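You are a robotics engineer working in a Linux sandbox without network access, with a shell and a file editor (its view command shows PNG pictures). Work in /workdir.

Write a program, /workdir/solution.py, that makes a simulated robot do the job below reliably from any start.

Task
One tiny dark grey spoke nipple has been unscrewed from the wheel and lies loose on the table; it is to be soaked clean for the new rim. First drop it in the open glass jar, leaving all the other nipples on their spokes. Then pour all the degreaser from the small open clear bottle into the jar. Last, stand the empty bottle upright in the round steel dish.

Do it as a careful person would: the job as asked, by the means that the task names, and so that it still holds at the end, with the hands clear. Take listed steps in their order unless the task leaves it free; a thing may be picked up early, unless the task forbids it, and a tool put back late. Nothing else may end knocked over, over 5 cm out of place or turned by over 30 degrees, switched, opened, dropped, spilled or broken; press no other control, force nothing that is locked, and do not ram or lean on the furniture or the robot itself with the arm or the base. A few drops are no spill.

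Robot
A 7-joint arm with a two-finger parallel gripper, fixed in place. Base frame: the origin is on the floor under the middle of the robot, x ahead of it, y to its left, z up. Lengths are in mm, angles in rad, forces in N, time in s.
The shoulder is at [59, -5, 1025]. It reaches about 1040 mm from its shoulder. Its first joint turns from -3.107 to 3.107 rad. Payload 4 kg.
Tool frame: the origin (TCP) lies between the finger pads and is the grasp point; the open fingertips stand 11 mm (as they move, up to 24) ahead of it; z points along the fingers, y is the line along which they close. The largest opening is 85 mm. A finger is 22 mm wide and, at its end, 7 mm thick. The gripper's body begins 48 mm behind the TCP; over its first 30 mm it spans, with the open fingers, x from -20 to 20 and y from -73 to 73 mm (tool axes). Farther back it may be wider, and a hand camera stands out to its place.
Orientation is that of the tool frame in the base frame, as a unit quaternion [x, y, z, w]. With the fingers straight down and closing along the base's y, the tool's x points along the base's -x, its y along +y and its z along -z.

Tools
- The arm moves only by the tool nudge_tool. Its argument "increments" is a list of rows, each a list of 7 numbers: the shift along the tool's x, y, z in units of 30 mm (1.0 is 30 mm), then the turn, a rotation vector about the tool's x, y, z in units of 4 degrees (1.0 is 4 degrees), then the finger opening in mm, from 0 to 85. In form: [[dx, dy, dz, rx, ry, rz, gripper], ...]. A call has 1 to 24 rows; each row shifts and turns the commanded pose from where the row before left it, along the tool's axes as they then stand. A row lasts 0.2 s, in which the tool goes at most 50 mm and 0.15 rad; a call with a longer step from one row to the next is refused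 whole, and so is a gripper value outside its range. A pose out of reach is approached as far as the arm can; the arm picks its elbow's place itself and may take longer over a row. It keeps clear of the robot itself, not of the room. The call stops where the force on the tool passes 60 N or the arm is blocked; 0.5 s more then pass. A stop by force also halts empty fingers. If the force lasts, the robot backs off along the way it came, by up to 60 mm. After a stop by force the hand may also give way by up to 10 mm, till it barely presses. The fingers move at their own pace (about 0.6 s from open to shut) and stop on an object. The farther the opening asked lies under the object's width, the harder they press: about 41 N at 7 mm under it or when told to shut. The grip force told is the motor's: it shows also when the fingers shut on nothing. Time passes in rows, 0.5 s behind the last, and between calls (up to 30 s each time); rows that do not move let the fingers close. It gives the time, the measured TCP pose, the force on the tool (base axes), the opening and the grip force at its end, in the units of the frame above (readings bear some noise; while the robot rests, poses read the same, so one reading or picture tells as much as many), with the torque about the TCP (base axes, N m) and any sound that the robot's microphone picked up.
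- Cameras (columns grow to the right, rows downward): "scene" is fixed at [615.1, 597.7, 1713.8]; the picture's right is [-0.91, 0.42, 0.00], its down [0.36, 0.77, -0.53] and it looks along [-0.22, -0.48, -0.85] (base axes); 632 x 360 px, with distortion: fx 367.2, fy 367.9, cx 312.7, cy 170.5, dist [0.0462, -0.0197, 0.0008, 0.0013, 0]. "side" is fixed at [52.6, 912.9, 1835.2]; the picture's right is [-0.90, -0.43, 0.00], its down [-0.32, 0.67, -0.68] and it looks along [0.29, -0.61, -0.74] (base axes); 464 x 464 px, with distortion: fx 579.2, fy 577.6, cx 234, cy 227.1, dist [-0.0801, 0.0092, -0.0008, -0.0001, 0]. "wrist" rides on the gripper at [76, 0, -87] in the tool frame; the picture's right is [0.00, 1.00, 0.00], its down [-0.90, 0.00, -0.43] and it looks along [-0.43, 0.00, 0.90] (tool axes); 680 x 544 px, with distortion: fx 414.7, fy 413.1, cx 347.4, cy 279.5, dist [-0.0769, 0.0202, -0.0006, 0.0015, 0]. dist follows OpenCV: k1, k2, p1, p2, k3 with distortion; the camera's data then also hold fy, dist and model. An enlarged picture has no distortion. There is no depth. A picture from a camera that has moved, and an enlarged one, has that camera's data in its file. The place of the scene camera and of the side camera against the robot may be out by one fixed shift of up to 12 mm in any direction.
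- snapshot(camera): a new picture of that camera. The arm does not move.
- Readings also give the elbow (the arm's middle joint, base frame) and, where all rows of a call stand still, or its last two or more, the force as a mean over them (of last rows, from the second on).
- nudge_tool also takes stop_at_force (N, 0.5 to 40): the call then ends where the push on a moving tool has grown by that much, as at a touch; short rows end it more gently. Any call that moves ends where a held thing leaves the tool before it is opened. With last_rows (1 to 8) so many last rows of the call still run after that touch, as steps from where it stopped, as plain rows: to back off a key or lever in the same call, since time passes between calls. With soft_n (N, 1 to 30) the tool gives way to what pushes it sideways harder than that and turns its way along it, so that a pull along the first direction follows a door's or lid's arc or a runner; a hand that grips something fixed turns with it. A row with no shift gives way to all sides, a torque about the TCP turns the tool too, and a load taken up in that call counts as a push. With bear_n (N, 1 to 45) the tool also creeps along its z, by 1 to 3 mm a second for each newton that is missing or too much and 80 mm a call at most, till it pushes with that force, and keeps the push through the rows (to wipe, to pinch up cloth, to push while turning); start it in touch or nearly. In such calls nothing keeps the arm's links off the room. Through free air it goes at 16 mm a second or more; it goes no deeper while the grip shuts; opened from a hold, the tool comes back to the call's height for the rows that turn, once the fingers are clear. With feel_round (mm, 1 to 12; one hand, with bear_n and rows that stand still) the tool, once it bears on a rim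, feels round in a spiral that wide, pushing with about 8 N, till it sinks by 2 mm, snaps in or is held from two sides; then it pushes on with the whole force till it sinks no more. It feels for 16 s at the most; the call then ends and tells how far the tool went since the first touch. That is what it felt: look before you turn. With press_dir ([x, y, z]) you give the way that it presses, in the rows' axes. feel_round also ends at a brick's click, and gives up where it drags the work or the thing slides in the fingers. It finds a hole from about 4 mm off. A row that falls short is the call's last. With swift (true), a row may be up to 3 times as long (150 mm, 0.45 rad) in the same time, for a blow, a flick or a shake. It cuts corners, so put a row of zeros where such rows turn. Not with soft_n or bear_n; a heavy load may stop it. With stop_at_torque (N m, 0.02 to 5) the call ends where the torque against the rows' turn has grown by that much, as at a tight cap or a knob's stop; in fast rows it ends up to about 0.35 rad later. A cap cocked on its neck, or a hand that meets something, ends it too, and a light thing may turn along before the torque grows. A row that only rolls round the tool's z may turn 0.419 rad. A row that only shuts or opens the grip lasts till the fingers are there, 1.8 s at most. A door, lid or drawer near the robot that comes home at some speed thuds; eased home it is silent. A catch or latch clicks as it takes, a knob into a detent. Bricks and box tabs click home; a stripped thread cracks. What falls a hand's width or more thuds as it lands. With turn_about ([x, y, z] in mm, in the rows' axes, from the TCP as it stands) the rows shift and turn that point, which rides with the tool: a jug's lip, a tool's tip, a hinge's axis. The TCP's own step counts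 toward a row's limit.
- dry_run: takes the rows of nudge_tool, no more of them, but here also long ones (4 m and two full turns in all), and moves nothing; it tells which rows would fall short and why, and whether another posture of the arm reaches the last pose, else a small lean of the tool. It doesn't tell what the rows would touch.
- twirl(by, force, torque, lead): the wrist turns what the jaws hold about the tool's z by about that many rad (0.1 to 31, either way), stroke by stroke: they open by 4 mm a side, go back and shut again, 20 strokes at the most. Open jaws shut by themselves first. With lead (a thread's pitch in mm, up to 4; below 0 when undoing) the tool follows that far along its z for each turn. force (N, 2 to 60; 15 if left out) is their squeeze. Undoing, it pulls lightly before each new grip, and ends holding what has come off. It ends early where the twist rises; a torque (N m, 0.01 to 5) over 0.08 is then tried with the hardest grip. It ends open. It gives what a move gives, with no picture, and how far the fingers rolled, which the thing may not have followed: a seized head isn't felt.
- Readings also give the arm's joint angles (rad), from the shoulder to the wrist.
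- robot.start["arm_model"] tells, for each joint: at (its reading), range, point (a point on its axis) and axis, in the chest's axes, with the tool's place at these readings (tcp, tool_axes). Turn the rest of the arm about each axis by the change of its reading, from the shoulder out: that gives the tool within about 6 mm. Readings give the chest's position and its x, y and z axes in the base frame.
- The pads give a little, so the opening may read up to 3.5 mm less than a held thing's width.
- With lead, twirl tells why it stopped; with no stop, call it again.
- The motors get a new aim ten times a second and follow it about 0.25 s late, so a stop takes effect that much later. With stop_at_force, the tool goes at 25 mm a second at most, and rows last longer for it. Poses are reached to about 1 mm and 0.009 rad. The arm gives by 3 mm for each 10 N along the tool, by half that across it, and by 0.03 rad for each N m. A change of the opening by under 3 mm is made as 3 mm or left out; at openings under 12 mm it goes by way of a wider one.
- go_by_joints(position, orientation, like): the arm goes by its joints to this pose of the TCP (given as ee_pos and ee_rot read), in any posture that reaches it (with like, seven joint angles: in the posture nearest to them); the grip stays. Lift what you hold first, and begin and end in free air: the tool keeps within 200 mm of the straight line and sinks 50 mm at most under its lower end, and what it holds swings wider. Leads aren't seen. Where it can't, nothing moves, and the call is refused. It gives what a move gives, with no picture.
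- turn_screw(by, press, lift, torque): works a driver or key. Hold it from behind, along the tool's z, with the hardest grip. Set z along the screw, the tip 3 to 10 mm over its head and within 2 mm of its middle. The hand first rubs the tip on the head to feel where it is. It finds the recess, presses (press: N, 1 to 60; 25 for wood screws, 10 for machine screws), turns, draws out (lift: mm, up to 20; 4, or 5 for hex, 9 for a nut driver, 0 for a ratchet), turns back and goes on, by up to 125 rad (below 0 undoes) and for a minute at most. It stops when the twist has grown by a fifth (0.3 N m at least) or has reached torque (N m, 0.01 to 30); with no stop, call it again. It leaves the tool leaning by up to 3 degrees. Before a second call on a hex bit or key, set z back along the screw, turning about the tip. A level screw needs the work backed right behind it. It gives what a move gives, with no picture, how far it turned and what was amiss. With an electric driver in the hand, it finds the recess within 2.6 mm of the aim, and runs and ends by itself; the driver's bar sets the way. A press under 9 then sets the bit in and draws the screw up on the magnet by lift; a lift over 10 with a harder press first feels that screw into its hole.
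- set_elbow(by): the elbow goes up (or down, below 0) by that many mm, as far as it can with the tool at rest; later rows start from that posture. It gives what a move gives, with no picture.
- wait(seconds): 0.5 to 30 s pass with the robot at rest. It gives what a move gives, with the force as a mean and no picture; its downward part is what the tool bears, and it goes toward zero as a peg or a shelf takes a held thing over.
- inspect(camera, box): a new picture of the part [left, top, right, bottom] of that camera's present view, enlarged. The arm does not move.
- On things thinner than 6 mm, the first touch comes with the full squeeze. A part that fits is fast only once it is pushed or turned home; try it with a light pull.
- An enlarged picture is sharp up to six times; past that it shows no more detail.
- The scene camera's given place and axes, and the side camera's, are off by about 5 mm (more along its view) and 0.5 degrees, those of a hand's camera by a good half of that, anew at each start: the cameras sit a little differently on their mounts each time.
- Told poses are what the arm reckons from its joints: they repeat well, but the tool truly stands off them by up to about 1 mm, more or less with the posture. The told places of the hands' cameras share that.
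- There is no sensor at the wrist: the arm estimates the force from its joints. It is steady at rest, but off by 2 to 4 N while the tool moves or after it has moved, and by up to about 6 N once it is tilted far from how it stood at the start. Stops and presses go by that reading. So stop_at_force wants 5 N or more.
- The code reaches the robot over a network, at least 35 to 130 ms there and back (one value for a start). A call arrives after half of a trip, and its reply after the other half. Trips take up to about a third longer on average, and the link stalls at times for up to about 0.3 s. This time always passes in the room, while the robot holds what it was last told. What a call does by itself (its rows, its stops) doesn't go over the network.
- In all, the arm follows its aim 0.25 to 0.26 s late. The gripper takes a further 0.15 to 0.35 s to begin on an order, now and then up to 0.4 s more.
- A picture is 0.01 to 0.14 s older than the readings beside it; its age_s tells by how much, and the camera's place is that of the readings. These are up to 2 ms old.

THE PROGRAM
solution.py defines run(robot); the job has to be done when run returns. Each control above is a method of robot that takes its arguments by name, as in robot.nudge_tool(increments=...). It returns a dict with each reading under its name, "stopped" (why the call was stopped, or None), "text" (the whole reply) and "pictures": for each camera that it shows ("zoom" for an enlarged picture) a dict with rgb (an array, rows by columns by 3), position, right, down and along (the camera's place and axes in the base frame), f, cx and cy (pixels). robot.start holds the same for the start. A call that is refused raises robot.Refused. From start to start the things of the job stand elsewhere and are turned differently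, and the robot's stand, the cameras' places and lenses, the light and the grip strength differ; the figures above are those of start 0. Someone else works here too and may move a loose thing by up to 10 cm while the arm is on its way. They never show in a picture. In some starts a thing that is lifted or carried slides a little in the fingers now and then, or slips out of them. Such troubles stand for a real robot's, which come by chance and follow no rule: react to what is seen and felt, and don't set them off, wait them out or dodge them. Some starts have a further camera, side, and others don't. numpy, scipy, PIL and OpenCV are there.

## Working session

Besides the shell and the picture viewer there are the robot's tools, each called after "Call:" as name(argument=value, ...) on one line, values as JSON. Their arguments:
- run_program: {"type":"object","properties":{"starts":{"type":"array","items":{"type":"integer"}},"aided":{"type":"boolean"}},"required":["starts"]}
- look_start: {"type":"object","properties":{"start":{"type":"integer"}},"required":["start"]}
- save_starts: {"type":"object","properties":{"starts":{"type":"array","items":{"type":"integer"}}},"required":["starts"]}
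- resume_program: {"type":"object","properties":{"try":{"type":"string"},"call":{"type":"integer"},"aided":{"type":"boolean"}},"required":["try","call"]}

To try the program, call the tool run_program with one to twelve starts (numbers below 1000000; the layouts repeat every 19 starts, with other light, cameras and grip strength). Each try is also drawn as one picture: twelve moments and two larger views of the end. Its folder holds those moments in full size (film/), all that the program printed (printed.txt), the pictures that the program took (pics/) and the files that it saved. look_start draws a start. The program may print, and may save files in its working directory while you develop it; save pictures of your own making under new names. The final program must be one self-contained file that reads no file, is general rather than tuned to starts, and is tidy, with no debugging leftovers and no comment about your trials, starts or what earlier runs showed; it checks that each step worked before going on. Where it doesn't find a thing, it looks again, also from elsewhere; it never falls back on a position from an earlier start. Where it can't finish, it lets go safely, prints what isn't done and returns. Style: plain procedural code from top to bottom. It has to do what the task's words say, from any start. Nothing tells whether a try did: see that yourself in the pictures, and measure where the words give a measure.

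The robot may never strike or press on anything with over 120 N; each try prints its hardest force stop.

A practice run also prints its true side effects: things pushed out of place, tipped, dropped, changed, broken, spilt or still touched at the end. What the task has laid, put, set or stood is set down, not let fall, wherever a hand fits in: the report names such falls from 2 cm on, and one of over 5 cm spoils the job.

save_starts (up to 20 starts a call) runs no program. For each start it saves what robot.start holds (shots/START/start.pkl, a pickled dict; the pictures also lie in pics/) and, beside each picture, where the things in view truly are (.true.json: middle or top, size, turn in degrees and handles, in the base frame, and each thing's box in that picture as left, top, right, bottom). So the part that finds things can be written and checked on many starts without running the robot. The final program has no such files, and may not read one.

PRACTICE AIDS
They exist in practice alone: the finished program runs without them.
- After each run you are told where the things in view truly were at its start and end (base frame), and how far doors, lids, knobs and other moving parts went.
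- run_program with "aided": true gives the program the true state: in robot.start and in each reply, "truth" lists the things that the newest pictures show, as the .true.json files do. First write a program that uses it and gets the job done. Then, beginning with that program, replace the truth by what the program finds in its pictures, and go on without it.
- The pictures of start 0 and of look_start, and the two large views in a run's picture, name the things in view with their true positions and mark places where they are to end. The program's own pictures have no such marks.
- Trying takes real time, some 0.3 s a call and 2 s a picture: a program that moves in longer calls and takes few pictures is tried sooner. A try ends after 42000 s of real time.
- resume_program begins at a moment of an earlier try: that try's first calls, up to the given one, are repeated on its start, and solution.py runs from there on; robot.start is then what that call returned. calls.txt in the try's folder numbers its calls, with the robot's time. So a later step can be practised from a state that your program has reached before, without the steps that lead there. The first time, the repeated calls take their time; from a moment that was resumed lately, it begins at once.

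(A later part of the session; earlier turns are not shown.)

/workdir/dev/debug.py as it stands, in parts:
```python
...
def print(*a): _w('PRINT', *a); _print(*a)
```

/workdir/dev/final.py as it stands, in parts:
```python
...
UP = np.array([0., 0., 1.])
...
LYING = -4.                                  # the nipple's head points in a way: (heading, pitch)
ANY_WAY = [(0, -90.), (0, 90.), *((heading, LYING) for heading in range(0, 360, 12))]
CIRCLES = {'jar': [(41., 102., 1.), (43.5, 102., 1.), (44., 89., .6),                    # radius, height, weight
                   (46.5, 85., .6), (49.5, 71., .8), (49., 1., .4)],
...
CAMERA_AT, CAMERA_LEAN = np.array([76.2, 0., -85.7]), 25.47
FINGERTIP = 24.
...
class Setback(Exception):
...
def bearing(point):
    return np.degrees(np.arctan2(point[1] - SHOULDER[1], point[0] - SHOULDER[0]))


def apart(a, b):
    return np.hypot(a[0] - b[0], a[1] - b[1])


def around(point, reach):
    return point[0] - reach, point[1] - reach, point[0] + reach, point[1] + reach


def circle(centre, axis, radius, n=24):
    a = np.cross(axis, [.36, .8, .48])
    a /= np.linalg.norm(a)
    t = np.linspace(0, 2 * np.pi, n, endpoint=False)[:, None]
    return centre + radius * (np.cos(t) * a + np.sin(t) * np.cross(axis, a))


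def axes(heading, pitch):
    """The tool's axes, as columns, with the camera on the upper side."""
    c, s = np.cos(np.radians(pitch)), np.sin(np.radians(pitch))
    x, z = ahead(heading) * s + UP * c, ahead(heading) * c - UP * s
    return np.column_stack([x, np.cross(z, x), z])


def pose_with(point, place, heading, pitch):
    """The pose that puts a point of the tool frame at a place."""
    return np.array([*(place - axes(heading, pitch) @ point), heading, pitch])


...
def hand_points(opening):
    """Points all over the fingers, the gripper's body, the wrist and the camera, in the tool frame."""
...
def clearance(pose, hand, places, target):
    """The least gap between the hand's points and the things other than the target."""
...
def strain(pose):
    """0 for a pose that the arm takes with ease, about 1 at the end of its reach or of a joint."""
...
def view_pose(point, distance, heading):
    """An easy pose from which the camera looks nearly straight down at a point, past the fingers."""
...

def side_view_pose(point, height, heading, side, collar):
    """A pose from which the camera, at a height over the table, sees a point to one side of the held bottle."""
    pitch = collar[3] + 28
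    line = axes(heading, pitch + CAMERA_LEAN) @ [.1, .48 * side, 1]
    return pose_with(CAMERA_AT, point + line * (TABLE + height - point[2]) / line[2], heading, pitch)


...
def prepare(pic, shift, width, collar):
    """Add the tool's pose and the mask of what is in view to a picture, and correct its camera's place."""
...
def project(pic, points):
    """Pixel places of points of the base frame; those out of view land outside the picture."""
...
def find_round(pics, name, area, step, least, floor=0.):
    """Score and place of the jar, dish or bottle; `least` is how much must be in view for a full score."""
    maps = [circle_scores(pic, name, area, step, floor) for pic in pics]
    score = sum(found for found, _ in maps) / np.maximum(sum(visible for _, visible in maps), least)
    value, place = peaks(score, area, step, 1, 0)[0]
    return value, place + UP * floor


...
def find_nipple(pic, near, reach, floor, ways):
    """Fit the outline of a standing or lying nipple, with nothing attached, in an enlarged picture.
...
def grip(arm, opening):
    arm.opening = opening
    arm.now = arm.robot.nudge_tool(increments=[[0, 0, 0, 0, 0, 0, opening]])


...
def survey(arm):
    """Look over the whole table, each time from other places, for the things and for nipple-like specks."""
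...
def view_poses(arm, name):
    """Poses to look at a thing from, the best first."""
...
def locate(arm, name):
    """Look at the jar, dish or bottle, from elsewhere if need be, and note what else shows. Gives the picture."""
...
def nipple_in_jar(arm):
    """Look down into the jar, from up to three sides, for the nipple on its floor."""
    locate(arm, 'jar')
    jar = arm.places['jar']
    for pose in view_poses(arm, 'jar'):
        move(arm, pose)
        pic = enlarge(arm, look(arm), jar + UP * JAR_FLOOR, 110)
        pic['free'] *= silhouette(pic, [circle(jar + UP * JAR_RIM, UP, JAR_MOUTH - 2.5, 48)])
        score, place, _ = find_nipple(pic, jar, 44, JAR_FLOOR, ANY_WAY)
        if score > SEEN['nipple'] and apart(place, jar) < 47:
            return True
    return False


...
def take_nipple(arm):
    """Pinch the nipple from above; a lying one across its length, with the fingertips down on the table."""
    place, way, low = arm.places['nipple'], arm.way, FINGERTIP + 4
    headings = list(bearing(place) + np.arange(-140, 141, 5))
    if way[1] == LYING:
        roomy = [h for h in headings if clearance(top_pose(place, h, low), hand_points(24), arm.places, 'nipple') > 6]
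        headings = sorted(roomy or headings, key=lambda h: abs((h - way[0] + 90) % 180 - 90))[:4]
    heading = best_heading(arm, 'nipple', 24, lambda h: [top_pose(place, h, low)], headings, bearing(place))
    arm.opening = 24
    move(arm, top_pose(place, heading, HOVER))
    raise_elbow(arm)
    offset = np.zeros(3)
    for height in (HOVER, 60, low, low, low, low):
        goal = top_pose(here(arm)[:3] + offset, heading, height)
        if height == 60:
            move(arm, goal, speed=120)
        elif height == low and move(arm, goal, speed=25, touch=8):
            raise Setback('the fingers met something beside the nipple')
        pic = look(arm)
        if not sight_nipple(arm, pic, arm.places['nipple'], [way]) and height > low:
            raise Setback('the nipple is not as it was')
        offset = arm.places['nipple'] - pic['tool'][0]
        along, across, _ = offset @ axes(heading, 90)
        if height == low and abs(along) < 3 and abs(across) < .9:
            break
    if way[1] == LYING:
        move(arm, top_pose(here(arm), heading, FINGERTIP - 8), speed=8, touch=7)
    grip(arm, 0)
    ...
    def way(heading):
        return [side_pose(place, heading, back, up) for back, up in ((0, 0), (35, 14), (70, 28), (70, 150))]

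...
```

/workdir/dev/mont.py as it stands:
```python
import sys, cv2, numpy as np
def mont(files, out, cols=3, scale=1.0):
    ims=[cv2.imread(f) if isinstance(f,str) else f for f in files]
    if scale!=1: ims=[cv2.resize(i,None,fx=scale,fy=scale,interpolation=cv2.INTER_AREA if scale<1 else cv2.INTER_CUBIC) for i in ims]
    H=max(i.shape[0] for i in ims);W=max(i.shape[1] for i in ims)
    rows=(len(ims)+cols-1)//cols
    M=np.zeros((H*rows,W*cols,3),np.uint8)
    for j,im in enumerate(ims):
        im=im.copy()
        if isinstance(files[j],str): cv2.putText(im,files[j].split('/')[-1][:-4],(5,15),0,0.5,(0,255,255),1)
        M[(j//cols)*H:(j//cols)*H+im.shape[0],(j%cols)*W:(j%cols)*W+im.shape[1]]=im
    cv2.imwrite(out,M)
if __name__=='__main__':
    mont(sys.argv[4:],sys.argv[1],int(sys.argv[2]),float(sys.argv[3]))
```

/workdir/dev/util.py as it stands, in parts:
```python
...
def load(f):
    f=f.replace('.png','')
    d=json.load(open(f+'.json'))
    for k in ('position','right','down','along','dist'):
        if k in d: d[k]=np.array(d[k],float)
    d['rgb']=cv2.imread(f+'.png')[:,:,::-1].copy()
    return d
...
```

View /tmp/a.png

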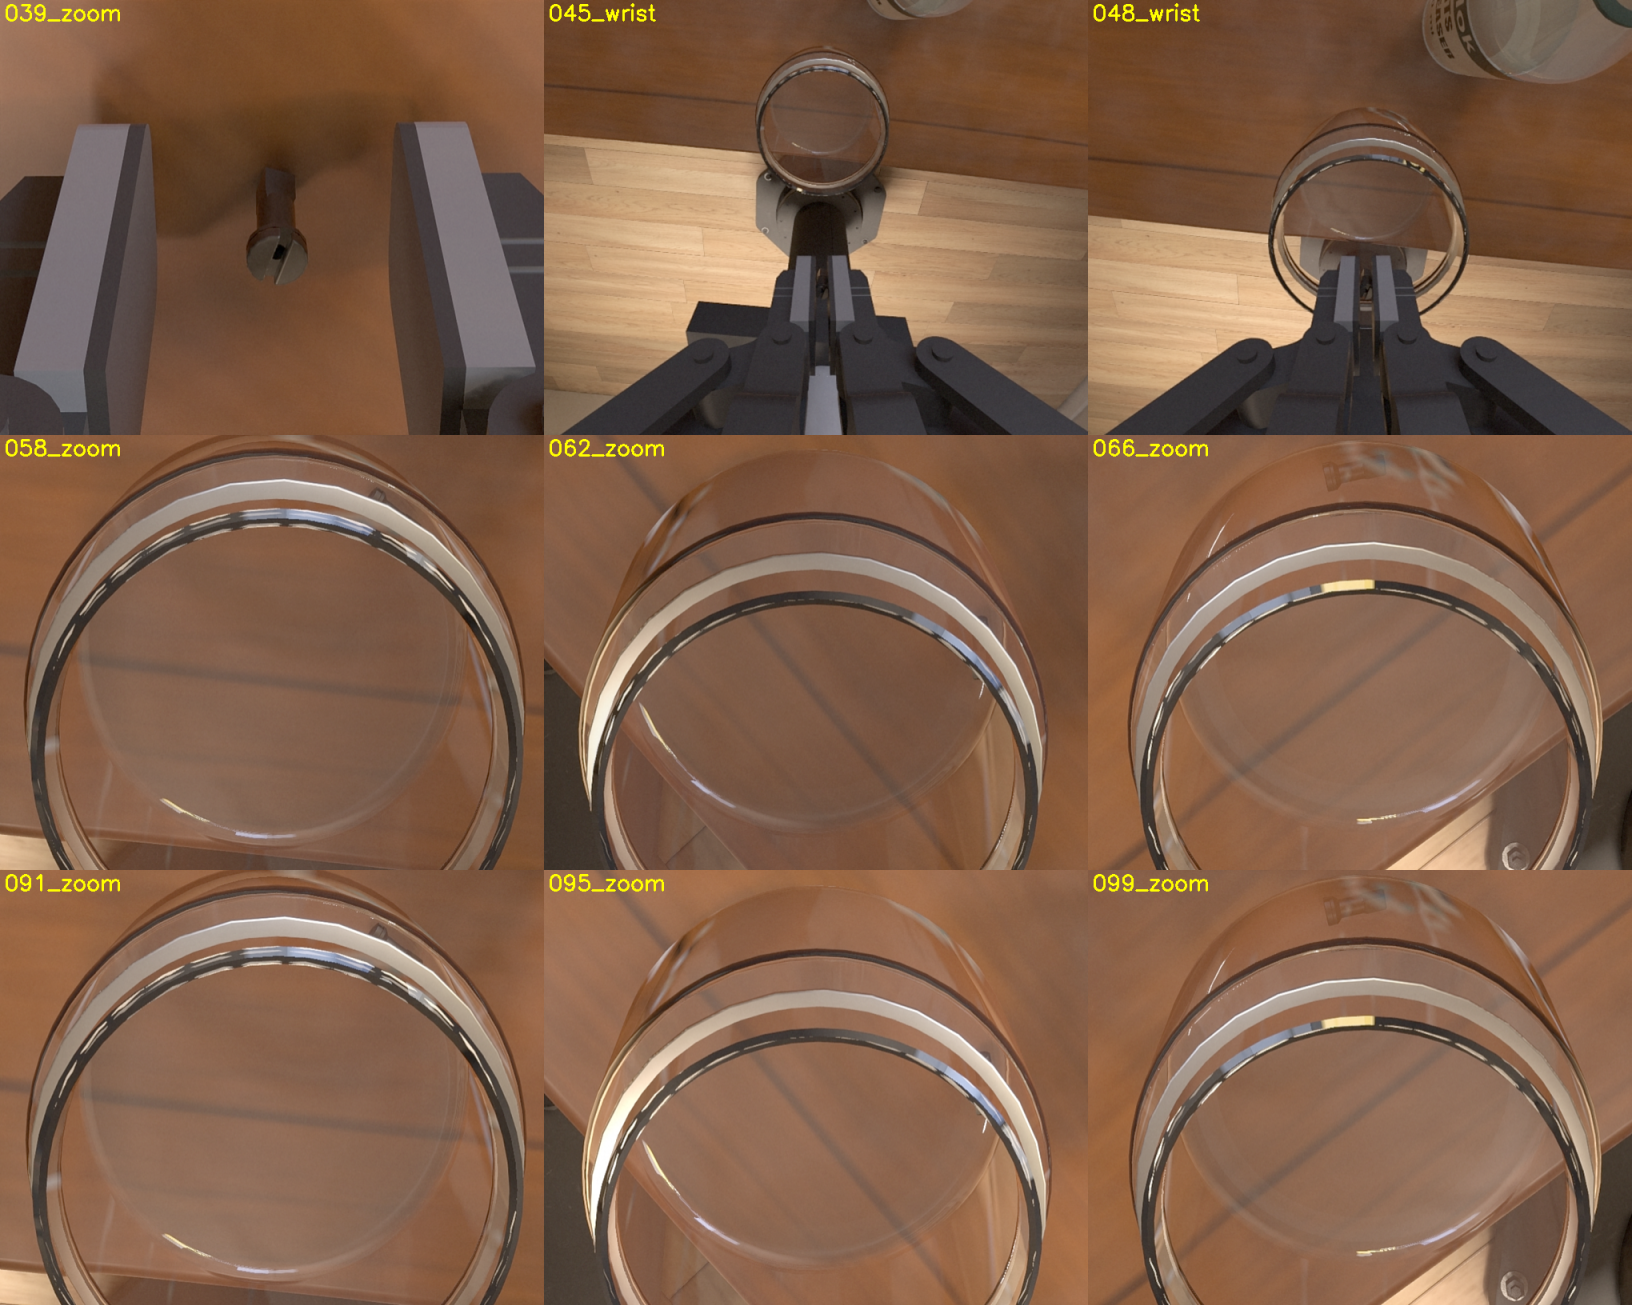

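```bash
cd /workdir && cat > /tmp/t.py <<'E'
import json,numpy as np,cv2
run='/workdir/runs/025_start126/pics/'
rays=[]
for n,(u,v) in (('058_zoom',(378/.8,(495-435)/.8)),('066_zoom',((1345-1088)/.8,(476-435)/.8)),('062_zoom',((985-544)/.8,(622-435)/.8))):
    j=json.load(open(run+n+'.json')); im=cv2.imread(run+n+'.png'); sx,sy=im.shape[1]/680,im.shape[0]/544
    j=j.get('camera',j)
    p=np.array(j['position']); d=np.array(j['along'])+np.array(j['right'])*(u*sx-j['cx'])/j['f']+np.array(j['down'])*(v*sy-j['cy'])/j['f']
    q=p+d*(757-p[2])/d[2]; print(n,'cam',p,'hit',q.round(1),'r',np.hypot(q[0]-506,q[1]-51).round(1))
    # the jar's rim in the same picture, for the camera's error
E
python /tmp/t.py; cat runs/025_start128/calls.txt | sed -n 18,50p | tr '\n' ';'; ls runs/025_start128/pics | grep png | tr '\n' ' '; echo; ls runs/025_start133/pics | grep png | tr '\n' ' '
```

```text
058_zoom cam [ 573.7   61.  1071.3] hit [548.9  33.2 757. ] r 46.4
066_zoom cam [ 599.6  -20.6 1128. ] hit [545.5  27.  757. ] r 46.3
062_zoom cam [ 580.1  146.  1127.1] hit [546.3  36.7 757. ] r 42.8
18 32.3 s nudge_tool;19 32.4 s snapshot;20 35.4 s nudge_tool;21 35.5 s snapshot;22 35.8 s inspect;23 38.0 s nudge_tool;24 38.8 s set_elbow;25 38.9 s snapshot;26 39.0 s inspect;27 41.4 s nudge_tool;28 41.5 s snapshot;29 41.6 s inspect;30 43.6 s nudge_tool;31 45.0 s nudge_tool;32 47.1 s nudge_tool;33 47.2 s snapshot;34 50.4 s nudge_tool;35 50.5 s snapshot;36 52.7 s nudge_tool;37 52.8 s snapshot;38 53.1 s inspect;39 55.4 s nudge_tool;40 56.3 s set_elbow;41 56.3 s snapshot;42 56.4 s inspect;43 58.8 s nudge_tool;44 58.9 s snapshot;45 59.0 s inspect;46 61.4 s nudge_tool;47 61.5 s snapshot;48 61.6 s inspect;49 62.8 s nudge_tool;50 64.1 s nudge_tool;000_scene.png 000_side.png 000_wrist.png 005_wrist.png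 006_wrist.png 008_wrist.png 011_wrist.png 013_wrist.png 015_wrist.png 018_wrist.png 020_wrist.png 023_wrist.png 025_wrist.png 026_zoom.png 030_wrist.png 031_zoom.png 033_wrist.png 034_zoom.png 039_wrist.png 042_wrist.png 044_wrist.png 045_zoom.png 049_wrist.png 050_zoom.png 052_wrist.png 053_zoom.png 056_wrist.png 057_zoom.png 063_wrist.png 065_wrist.png 072_wrist.png 075_wrist.png 076_zoom.png 079_wrist.png 081_wrist.png 084_wrist.png 089_wrist.png 091_wrist.png 094_wrist.png 097_wrist.png 100_wrist.png 102_wrist.png 106_wrist.png 108_wrist.png 111_wrist.png 113_wrist.png 116_wrist.png 118_wrist.png 125_wrist.png 129_wrist.png 132_wrist.png 135_wrist.png 138_wrist.png 144_wrist.png 
000_scene.png 000_side.png 000_wrist.png 005_wrist.png 006_wrist.png 008_wrist.png 011_wrist.png 013_wrist.png 015_wrist.png 018_wrist.png 020_wrist.png 023_wrist.png 025_wrist.png 026_zoom.png 030_wrist.png 031_zoom.png 033_wrist.png 034_zoom.png 037_wrist.png 038_zoom.png 044_wrist.png 046_wrist.png 054_wrist.png 056_wrist.png 057_zoom.png 060_wrist.png 062_wrist.png 065_wrist.png 070_wrist.png 072_wrist.png 075_wrist.png 078_wrist.png 081_wrist.png 083_wrist.png 087_wrist.png 089_wrist.png 092_wrist.png 094_wrist.png 097_wrist.png 099_wrist.png 106_wrist.png 110_wrist.png 114_wrist.png 117_wrist.png 120_wrist.png 126_wrist.png 
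```

View /workdir/runs/025_start133/film.png

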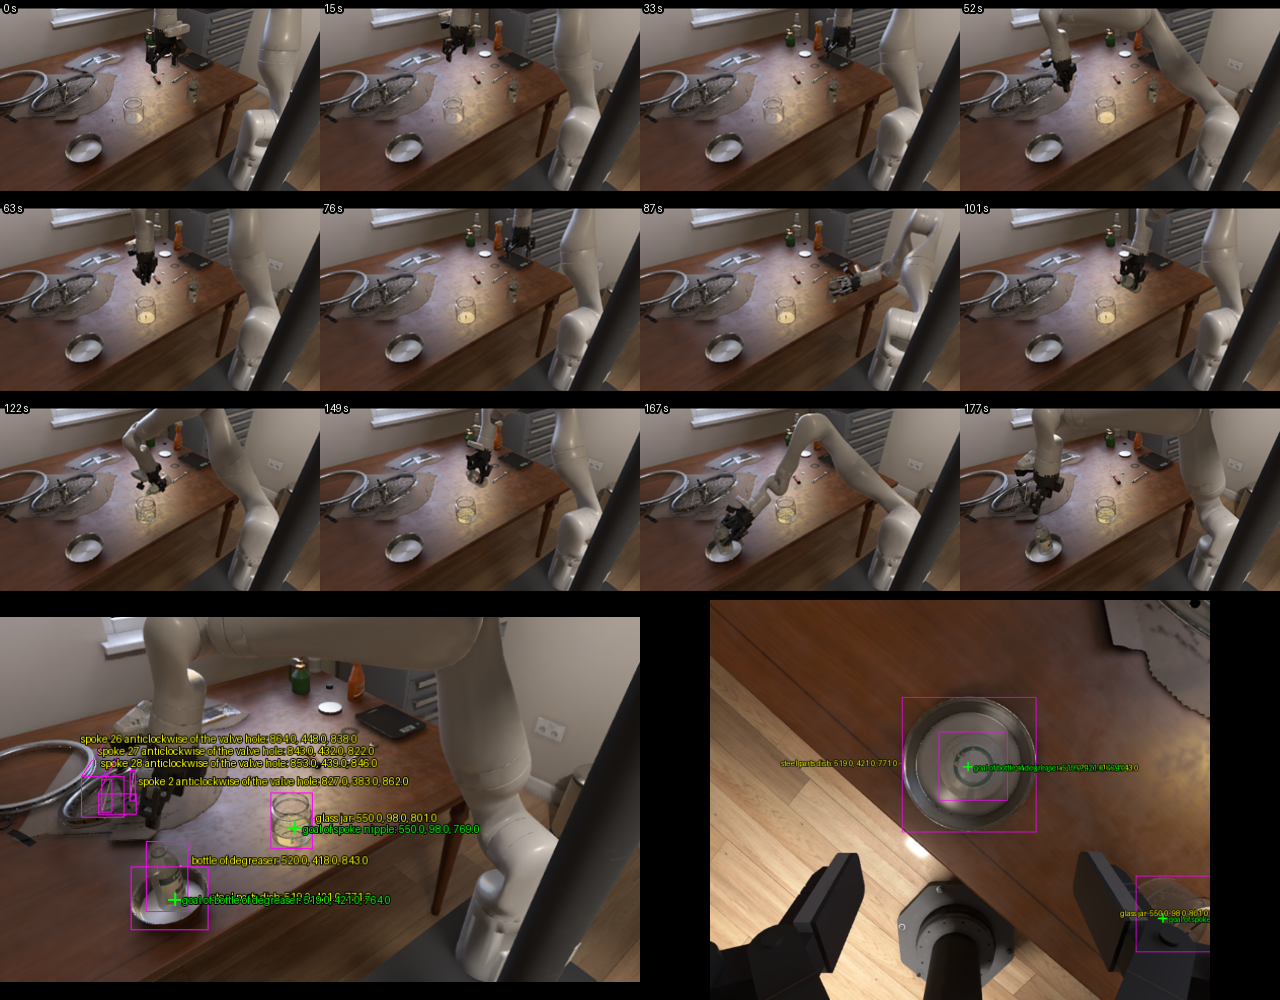

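```bash
cd /workdir && cat > /tmp/j.py <<'E'
import sys,json,numpy as np,cv2,glob
sys.path.insert(0,'/workdir/dev'); import final as F
run='/workdir/runs/025_start133/pics/'
for n in ('020','023','025','030','033','037','044'):
    j=json.load(open(run+n+'_wrist.json')); j=j.get('camera',j)
    pic={k:(np.array(v) if isinstance(v,list) else v) for k,v in j.items()}; pic['rgb']=cv2.imread(run+n+'_wrist.png')[...,::-1]
    pic=F.prepare(pic,np.zeros(3),24,None)
    s,p=F.find_round([pic],'jar',F.around([570,120],110),1.,.5)
    print(n,'tcp',pic['tool'][0].round(0),'jar score',round(s,2),p.round(0))
E
python /tmp/j.py
cat > /tmp/m2.py <<'E'
import sys,cv2,numpy as np
sys.path.insert(0,'/workdir/dev')
from mont import mont
ims=[]
for a in sys.argv[3:]:
    run,n=a.split(':')
    im=cv2.imread(f'/workdir/runs/{run}/pics/{n}.png'); im=(255*(im/255.)**.7).astype(np.uint8)
    im=cv2.resize(im,(680,544)); cv2.putText(im,run[-3:]+' '+n,(5,25),0,.9,(0,255,255),2); ims.append(im)
mont(ims,'/tmp/a.png',int(sys.argv[1]),float(sys.argv[2]))
E
a=025_start133; b=025_start128; python /tmp/m2.py 4 .6 $a:025_wrist $a:030_wrist $a:033_wrist $a:044_wrist $b:030_wrist $b:031_zoom $b:033_wrist $b:034_zoom $b:044_wrist $b:045_zoom $b:052_wrist $b:053_zoom
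```

```text
020 tcp [548. 143. 982.] jar score 0.81 [582. 149. 750.]
023 tcp [ 493. -175. 1031.] jar score 0.14 [582.  58. 750.]
025 tcp [584. 230. 976.] jar score 0.53 [583. 149. 750.]
030 tcp [628. 247. 955.] jar score 0.36 [590. 160. 750.]
033 tcp [629. 248. 809.] jar score 0.02 [674. 228. 750.]
037 tcp [629. 247. 778.] jar score 0.01 [657. 227. 750.]
044 tcp [552. 141. 982.] jar score 0.69 [552.  98. 750.]
```

View /tmp/a.png

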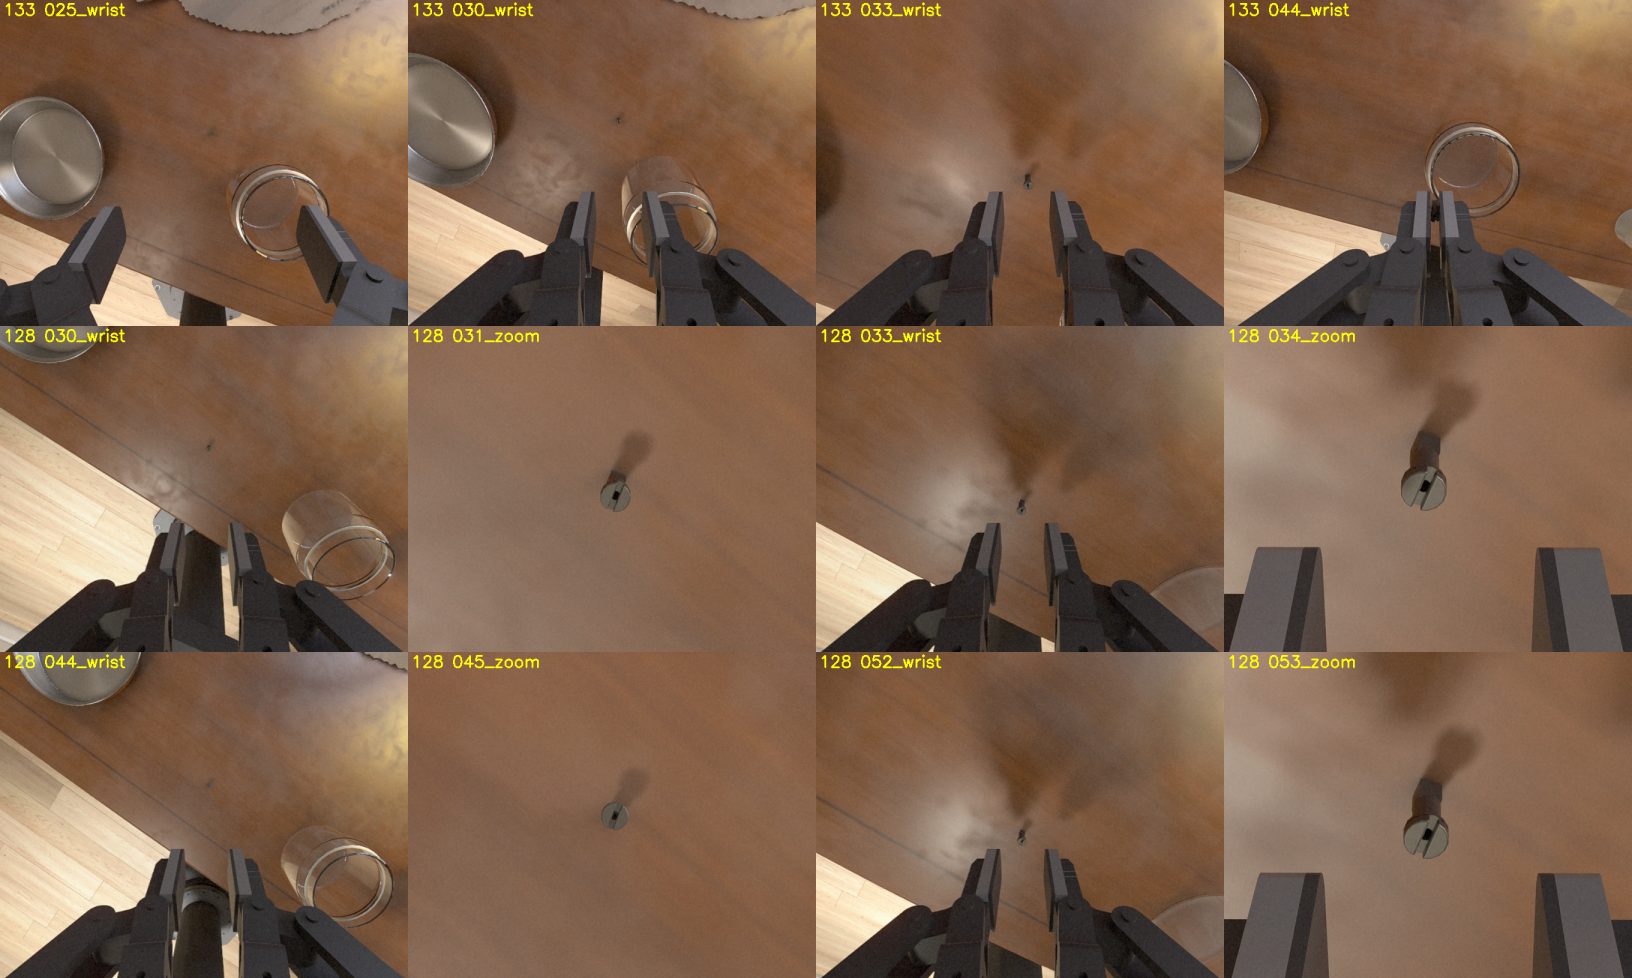

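```bash
cd /workdir && sed -n 20,42p runs/025_start133/calls.txt | tr '\n' ';'; cat > /tmp/j.py <<'E'
import sys,json,numpy as np,cv2,glob
sys.path.insert(0,'/workdir/dev'); import final as F
from mont import mont
def load(run,n,w=24):
    j=json.load(open(run+n+'.json')); j=j.get('camera',j)
    pic={k:(np.array(v) if isinstance(v,list) else v) for k,v in j.items()}; pic['rgb']=cv2.imread(run+n+'.png')[...,::-1]
    return F.prepare(pic,np.zeros(3),w,None)
if __name__=='__main__':
  run='/workdir/runs/025_start133/pics/'; ims=[]
  for n in ('030','033','037'):
    pic=load(run,n+'_wrist'); im=(255*(pic['rgb'][...,::-1]/255.)**.6).astype(np.uint8).copy()
    for c,col in (((580,149),(0,255,0)),((550,98),(0,0,255))):
        for r,h in ((49,1),(49.5,71),(43,102)):
            for u,v in F.project(pic,F.circle(np.array([*c,750.+h]),F.UP,r,60)): cv2.circle(im,(int(u),int(v)),1,col,-1)
    ims.append(im)
    p,R=pic['tool']; h=np.degrees(np.arctan2(R[0,1],-R[1,1]))
    print(n,p.round(0),round(h),'gap',round(F.clearance(np.array([*p,h,90]),F.hand_points(24),{'jar':np.array([580,149,750.])},'nipple'),1))
  mont(ims,'/tmp/a.png',3,.9)
  run='/workdir/runs/025_start128/pics/'
  for n in ('026','031','034','045','050','053','057'):
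    pic=load(run,n+'_zoom',85 if n=='026' else 24)
    for ways in ([(0,-90.)],[(0,90.)],F.ANY_WAY):
        s,p,w=F.find_nipple(pic,np.array([510,333,750.]),14,0.,ways); print(n,round(s,2),p.round(1),w,end=' | ')
    print()
E
python /tmp/j.py
```

```text
20 37.5 s nudge_tool;21 37.6 s snapshot;22 37.8 s inspect;23 40.2 s nudge_tool;24 41.0 s set_elbow;25 41.1 s snapshot;26 41.1 s inspect;27 43.5 s nudge_tool;28 43.6 s snapshot;29 43.6 s inspect;30 46.0 s nudge_tool;31 46.1 s snapshot;32 46.1 s inspect;33 47.3 s nudge_tool;34 49.4 s nudge_tool;35 51.5 s nudge_tool;36 53.6 s nudge_tool;37 53.7 s snapshot;38 56.2 s nudge_tool;39 56.3 s snapshot;40 57.9 s nudge_tool;41 59.1 s nudge_tool;42 61.1 s nudge_tool;030 [628. 247. 955.] 33 gap 89.2
033 [629. 248. 809.] 34 gap 25.4
037 [629. 247. 778.] 34 gap 20.1
026 0.64 [506.4 331.4 750. ] (0, -90.0) | 026 0.67 [505.8 330.8 750. ] (0, 90.0) | 026 0.67 [505.8 330.8 750. ] (0, 90.0) | 
031 0.52 [506.4 331.2 750. ] (0, -90.0) | 031 0.26 [503.6 329.2 750. ] (0, 90.0) | 031 0.52 [506.4 331.2 750. ] (0, -90.0) | 
034 0.54 [507.  332.6 750. ] (0, -90.0) | 034 0.19 [501.6 328.8 750. ] (0, 90.0) | 034 0.54 [507.  332.6 750. ] (0, -90.0) | 
045 0.64 [506.4 331.4 750. ] (0, -90.0) | 045 0.67 [505.8 331.  750. ] (0, 90.0) | 045 0.67 [505.8 331.  750. ] (0, 90.0) | 
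050 0.55 [506.4 331.4 750. ] (0, -90.0) | 050 0.28 [503.4 329.4 750. ] (0, 90.0) | 050 0.55 [506.4 331.4 750. ] (0, -90.0) | 
053 0.55 [507.  332.4 750. ] (0, -90.0) | 053 0.16 [501.4 328.6 750. ] (0, 90.0) | 053 0.55 [507.  332.4 750. ] (0, -90.0) | 
057 0.46 [507.4 333.2 750. ] (0, -90.0) | 057 0.14 [500.2 328.  750. ] (0, 90.0) | 057 0.46 [507.4 333.2 750. ] (0, -90.0) | 
```

View /tmp/a.png

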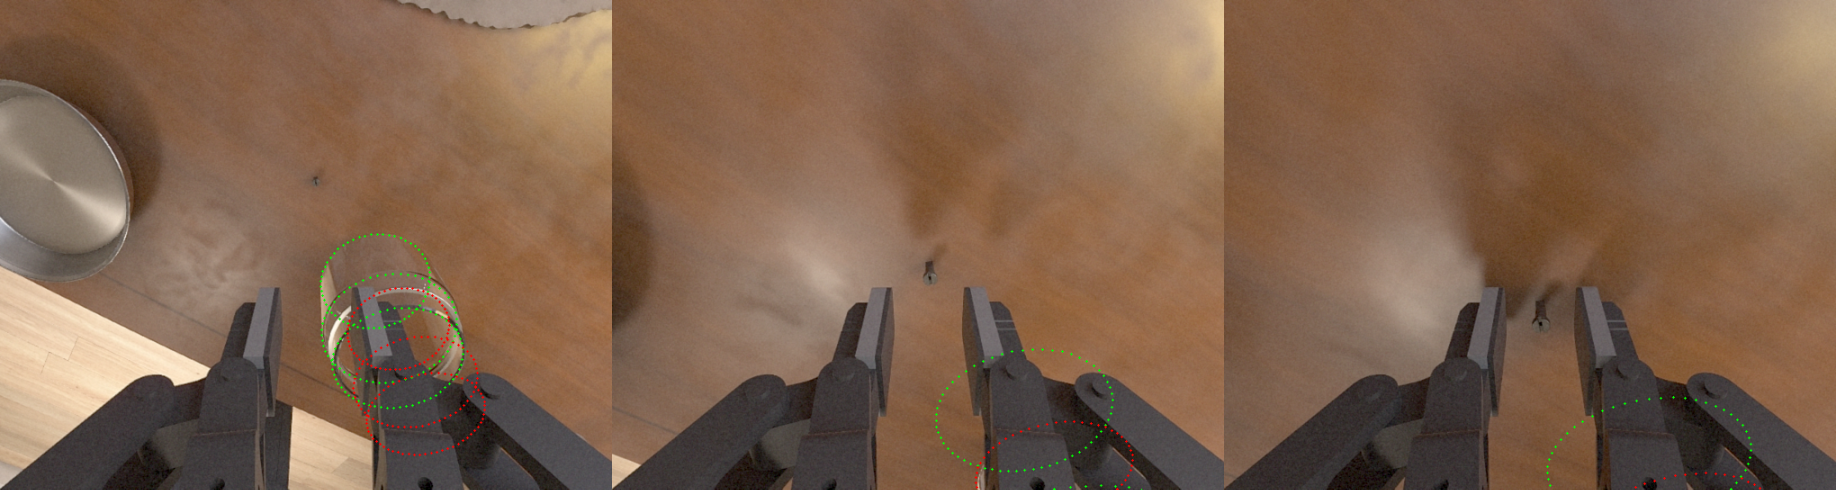

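```bash
cd /workdir && cat > /tmp/s.py <<'E'
import sys,numpy as np
sys.path.insert(0,'/workdir/dev'); import final as F
for x,y in ((400,0),(430,100),(476,72),(506,51),(550,98),(620,76),(697,-62),(780,0),(480,-250),(600,400)):
    jar=np.array([x,y,750.]); top=jar+F.UP*102
    cur=[F.apart(p[:3]+F.axes(p[3],p[4])@F.CAMERA_AT,jar).round() for p in [F.view_pose(top,230+m,F.bearing(jar)+t) for m,t in ((0,0),(70,45),(70,-45))]]
    out=[]
    for t in (0,30,45,60,75,90,120):
        best=min((F.strain(F.pose_with(F.CAMERA_AT,jar+F.UP*H,F.bearing(jar)+t,90-F.CAMERA_LEAN+aim)),aim,H) for aim in (2,8,14) for H in (330,))
        out.append('%d:%.2f'%(t,best[0]))
    print((x,y),'now offsets',cur,' straight:',' '.join(out))
E
python /tmp/s.py; cat dev/hook_nip.py | head -60
```

```text
(400, 0) now offsets [np.float64(92.0), np.float64(119.0), np.float64(119.0)]  straight: 0:1.27 30:1.14 45:0.97 60:0.76 75:0.55 90:0.37 120:0.05
(430, 100) now offsets [np.float64(92.0), np.float64(119.0), np.float64(119.0)]  straight: 0:1.03 30:0.91 45:0.77 60:0.57 75:0.37 90:0.18 120:0.00
(476, 72) now offsets [np.float64(92.0), np.float64(119.0), np.float64(119.0)]  straight: 0:0.82 30:0.71 45:0.59 60:0.39 75:0.20 90:0.01 120:0.00
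(506, 51) now offsets [np.float64(69.0), np.float64(119.0), np.float64(119.0)]  straight: 0:0.68 30:0.57 45:0.46 60:0.28 75:0.08 90:0.00 120:0.00
(550, 98) now offsets [np.float64(61.0), np.float64(80.0), np.float64(80.0)]  straight: 0:0.43 30:0.33 45:0.21 60:0.05 75:0.00 90:0.00 120:0.05
(620, 76) now offsets [np.float64(14.0), np.float64(3.0), np.float64(3.0)]  straight: 0:0.10 30:0.01 45:0.00 60:0.00 75:0.00 90:0.10 120:0.61
(697, -62) now offsets [np.float64(2.0), np.float64(24.0), np.float64(24.0)]  straight: 0:0.00 30:0.00 45:0.00 60:0.01 75:0.38 90:0.74 120:1.27
(780, 0) now offsets [np.float64(2.0), np.float64(85.0), np.float64(85.0)]  straight: 0:0.00 30:0.11 45:0.37 60:0.71 75:1.07 90:1.45 120:1.98
(480, -250) now offsets [np.float64(54.0), np.float64(80.0), np.float64(80.0)]  straight: 0:0.48 30:0.38 45:0.27 60:0.10 75:0.00 90:0.00 120:0.00
(600, 400) now offsets [np.float64(2.0), np.float64(44.0), np.float64(44.0)]  straight: 0:0.00 30:0.00 45:0.00 60:0.29 75:0.65 90:1.03 120:1.55

# ---- dev hook: negatives, then a dropped nipple; no pouring
_find_things = find_things
def find_things(arm):
    _find_things(arm)
    for speck in arm.specks[1:]:
        pose = view_pose(speck, 330, bearing(speck))
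        if strain(pose) < 1:
            move(arm, pose); _w('NEG speck', _r(speck))
            find_nipple(enlarge(arm, look(arm), speck + UP * 7, 44), speck, 14, 0., ANY_WAY)
    _w('NEG jar'); _w('in jar', nipple_in_jar(arm))
_take = take_nipple; _n = [0]
def take_nipple(arm):
    _take(arm)
    _n[0] += 1
    if _n[0] <= 2:
        p = here(arm)
        move(arm, np.r_[p[:2], TABLE + 62, p[3], 90]); move(arm, np.r_[p[:2], TABLE + 55, p[3], 70], speed=60)
        _w('DROP'); arm.now = arm.robot.nudge_tool(increments=[[0,0,0,0,0,0,24]]); grip(arm, 0)
        move(arm, np.r_[p[:2], TABLE + 100, p[3], 90])
def pour_degreaser(arm): pass
def stand_bottle_in_dish(arm): pass
```

```bash
cd /workdir && python - <<'E'
s=open('dev/final.py').read()
def rep(a,b):
    global s
    assert s.count(a)==1,a
    s=s.replace(a,b)
rep('''def side_view_pose(point''','''def overhead_pose(place):
    """The easiest pose that has the camera right above a place."""
    return min((pose_with(CAMERA_AT, place + UP * 330, bearing(place) + turn, 98 - CAMERA_LEAN)
                for turn in range(0, 91, 15)), key=strain)


def side_view_pose(point''')
rep('''    """Look down into the jar, from up to three sides, for the nipple on its floor."""
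    locate(arm, 'jar')
    jar = arm.places['jar']
    for pose in view_poses(arm, 'jar'):
''','''    """Look for the nipple on the jar's floor: from right above, where the rim hides none of it, then aslant."""
    locate(arm, 'jar')
    jar = arm.places['jar']
    for pose in [overhead_pose(jar), *view_poses(arm, 'jar')[1:]]:
''')
rep('''    place, way, low = arm.places['nipple'], arm.way, FINGERTIP + 4
''','''    place, way, low = arm.places['nipple'], arm.way, FINGERTIP + 4
    ways = [way] if way[1] == LYING else STANDING          # from above, head up and head down look alike
''')
rep("arm.places['nipple'], [way]) and height","arm.places['nipple'], ways) and height")
rep('''ANY_WAY = [(0, -90.), (0, 90.), *((heading, LYING) for heading in range(0, 360, 12))]
''','''STANDING = [(0, -90.), (0, 90.)]
ANY_WAY = STANDING + [(heading, LYING) for heading in range(0, 360, 12)]
''')
open('dev/final.py','w').write(s)
E
diff dev/final_v6.py dev/final.py
cat > dev/hook_jar1.py <<'E'

# ---- dev hook: only look into the jar
_fn = find_nipple
def find_nipple(pic, near, reach, floor, ways):
    r = _fn(pic, near, reach, floor, ways)
    print('fit', 'jar' if floor else 'table', round(r[0], 2), r[1][:2].round(1), 'r', round(apart(r[1], near), 1), r[2])
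    return r
def run(robot):
    arm = SimpleNamespace(robot=robot, now=robot.start, heading=0., opening=85, holding=None, collar=None,
                          shift=np.zeros(3), calibrated=False, surveys=0, places={}, specks=[])
    grip(arm, 85); survey(arm); grip(arm, 20)
    print('in jar', nipple_in_jar(arm), arm.places['jar'])
E
cat dev/final.py dev/hook_jar1.py > solution.py
```

```text
26c26,27
< ANY_WAY = [(0, -90.), (0, 90.), *((heading, LYING) for heading in range(0, 360, 12))]
---
> STANDING = [(0, -90.), (0, 90.)]
> ANY_WAY = STANDING + [(heading, LYING) for heading in range(0, 360, 12)]
153a155,160
> def overhead_pose(place):
>     """The easiest pose that has the camera right above a place."""
>     return min((pose_with(CAMERA_AT, place + UP * 330, bearing(place) + turn, 98 - CAMERA_LEAN)
>                 for turn in range(0, 91, 15)), key=strain)
> 
> 
729c736
<     """Look down into the jar, from up to three sides, for the nipple on its floor."""
---
>     """Look for the nipple on the jar's floor: from right above, where the rim hides none of it, then aslant."""
732c739
<     for pose in view_poses(arm, 'jar'):
---
>     for pose in [overhead_pose(jar), *view_poses(arm, 'jar')[1:]]:
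751a759
>     ways = [way] if way[1] == LYING else STANDING          # from above, head up and head down look alike
768c776
<         if not sight_nipple(arm, pic, arm.places['nipple'], [way]) and height > low:
---
>         if not sight_nipple(arm, pic, arm.places['nipple'], ways) and height > low:
```

Call:
resume_program(try="025_start126", call=44, aided=false)

```text
start 126: the program ran to its end; ended at 97 s after 20 calls; force stops 0; side effects: none; picture: runs/026_start126/film.png
truly, at the start (base frame, mm): spoke nipple middle [613.0, 79.0, 757.0], turned -60.0 degrees; glass jar middle [506.0, 51.0, 801.0], turned -6.0 degrees; bottle of degreaser middle [611.0, 2.0, 829.0], turned 180.0 degrees; nipple dish top [584.0, 447.0, 764.0], turned -90.0 degrees
truly, at the end (base frame, mm): spoke nipple middle [539.0, 27.0, 756.0], turned -20.0 degrees; glass jar middle [506.0, 51.0, 801.0], turned -6.0 degrees; bottle of degreaser middle [611.0, 2.0, 829.0], turned 180.0 degrees; nipple dish top [584.0, 447.0, 764.0], turned -90.0 degrees; flat screwdriver middle [881.0, -158.0, 760.0], turned -14.0 degrees
truly, parts that move: spoke 4 anticlockwise of the valve hole turns from 0 (shut) to 25 (open) degrees: -0 at the start, -0 to -0 on the way, -0 at the end; spoke 2 anticlockwise of the valve hole turns from 0 (shut) to 25 (open) degrees: -0 at the start, -0 to -0 on the way, -0 at the end; spoke 6 anticlockwise of the valve hole turns from 0 (shut) to 25 (open) degrees: -0 at the start, -0 to -0 on the way, -0 at the end; spoke 8 anticlockwise of the valve hole turns from 0 (shut) to 25 (open) degrees: 0 at the start, 0 to 0 on the way, 0 at the end; spoke 27 anticlockwise of the valve hole turns from 0 (shut) to 25 (open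) degrees: -0 at the start, -0 to -0 on the way, -0 at the end; spoke 28 anticlockwise of the valve hole turns from 0 (shut) to 25 (open) degrees: -0 at the start, -0 to -0 on the way, -0 at the end; spoke 26 anticlockwise of the valve hole turns from 0 (shut) to 25 (open) degrees: -0 at the start, -0 to -0 on the way, -0 at the end; spoke 7 anticlockwise of the valve hole turns from 0 (shut) to 25 (open) degrees: 0 at the start, 0 to 0 on the way, 0 at the end
fit jar 0.57 [537.2  28.1] r 39.5 (63, -4.0)
in jar True [506.25  52.5  750.  ]
```

```bash
cd /workdir && cat > dev/hook_jar2.py <<'E'

# ---- dev hook: look into the empty jar first, and print the nipple fits
_fn = find_nipple; _log = []
def find_nipple(pic, near, reach, floor, ways):
    r = _fn(pic, near, reach, floor, ways)
    _log.append('%s %.2f%s' % ('jar' if floor else 't', r[0], '' if floor else '(%d)' % r[2][1]))
    return r
_ft = find_things
def find_things(arm):
    _ft(arm)
    print('EMPTY jar ->', nipple_in_jar(arm), _log); _log.clear()
_pd = pour_degreaser
def pour_degreaser(arm):
    if _log: print(_log); _log.clear()
    _pd(arm)
E
cat dev/final.py dev/hook_jar2.py > solution.py
```

```text
(no output)
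```

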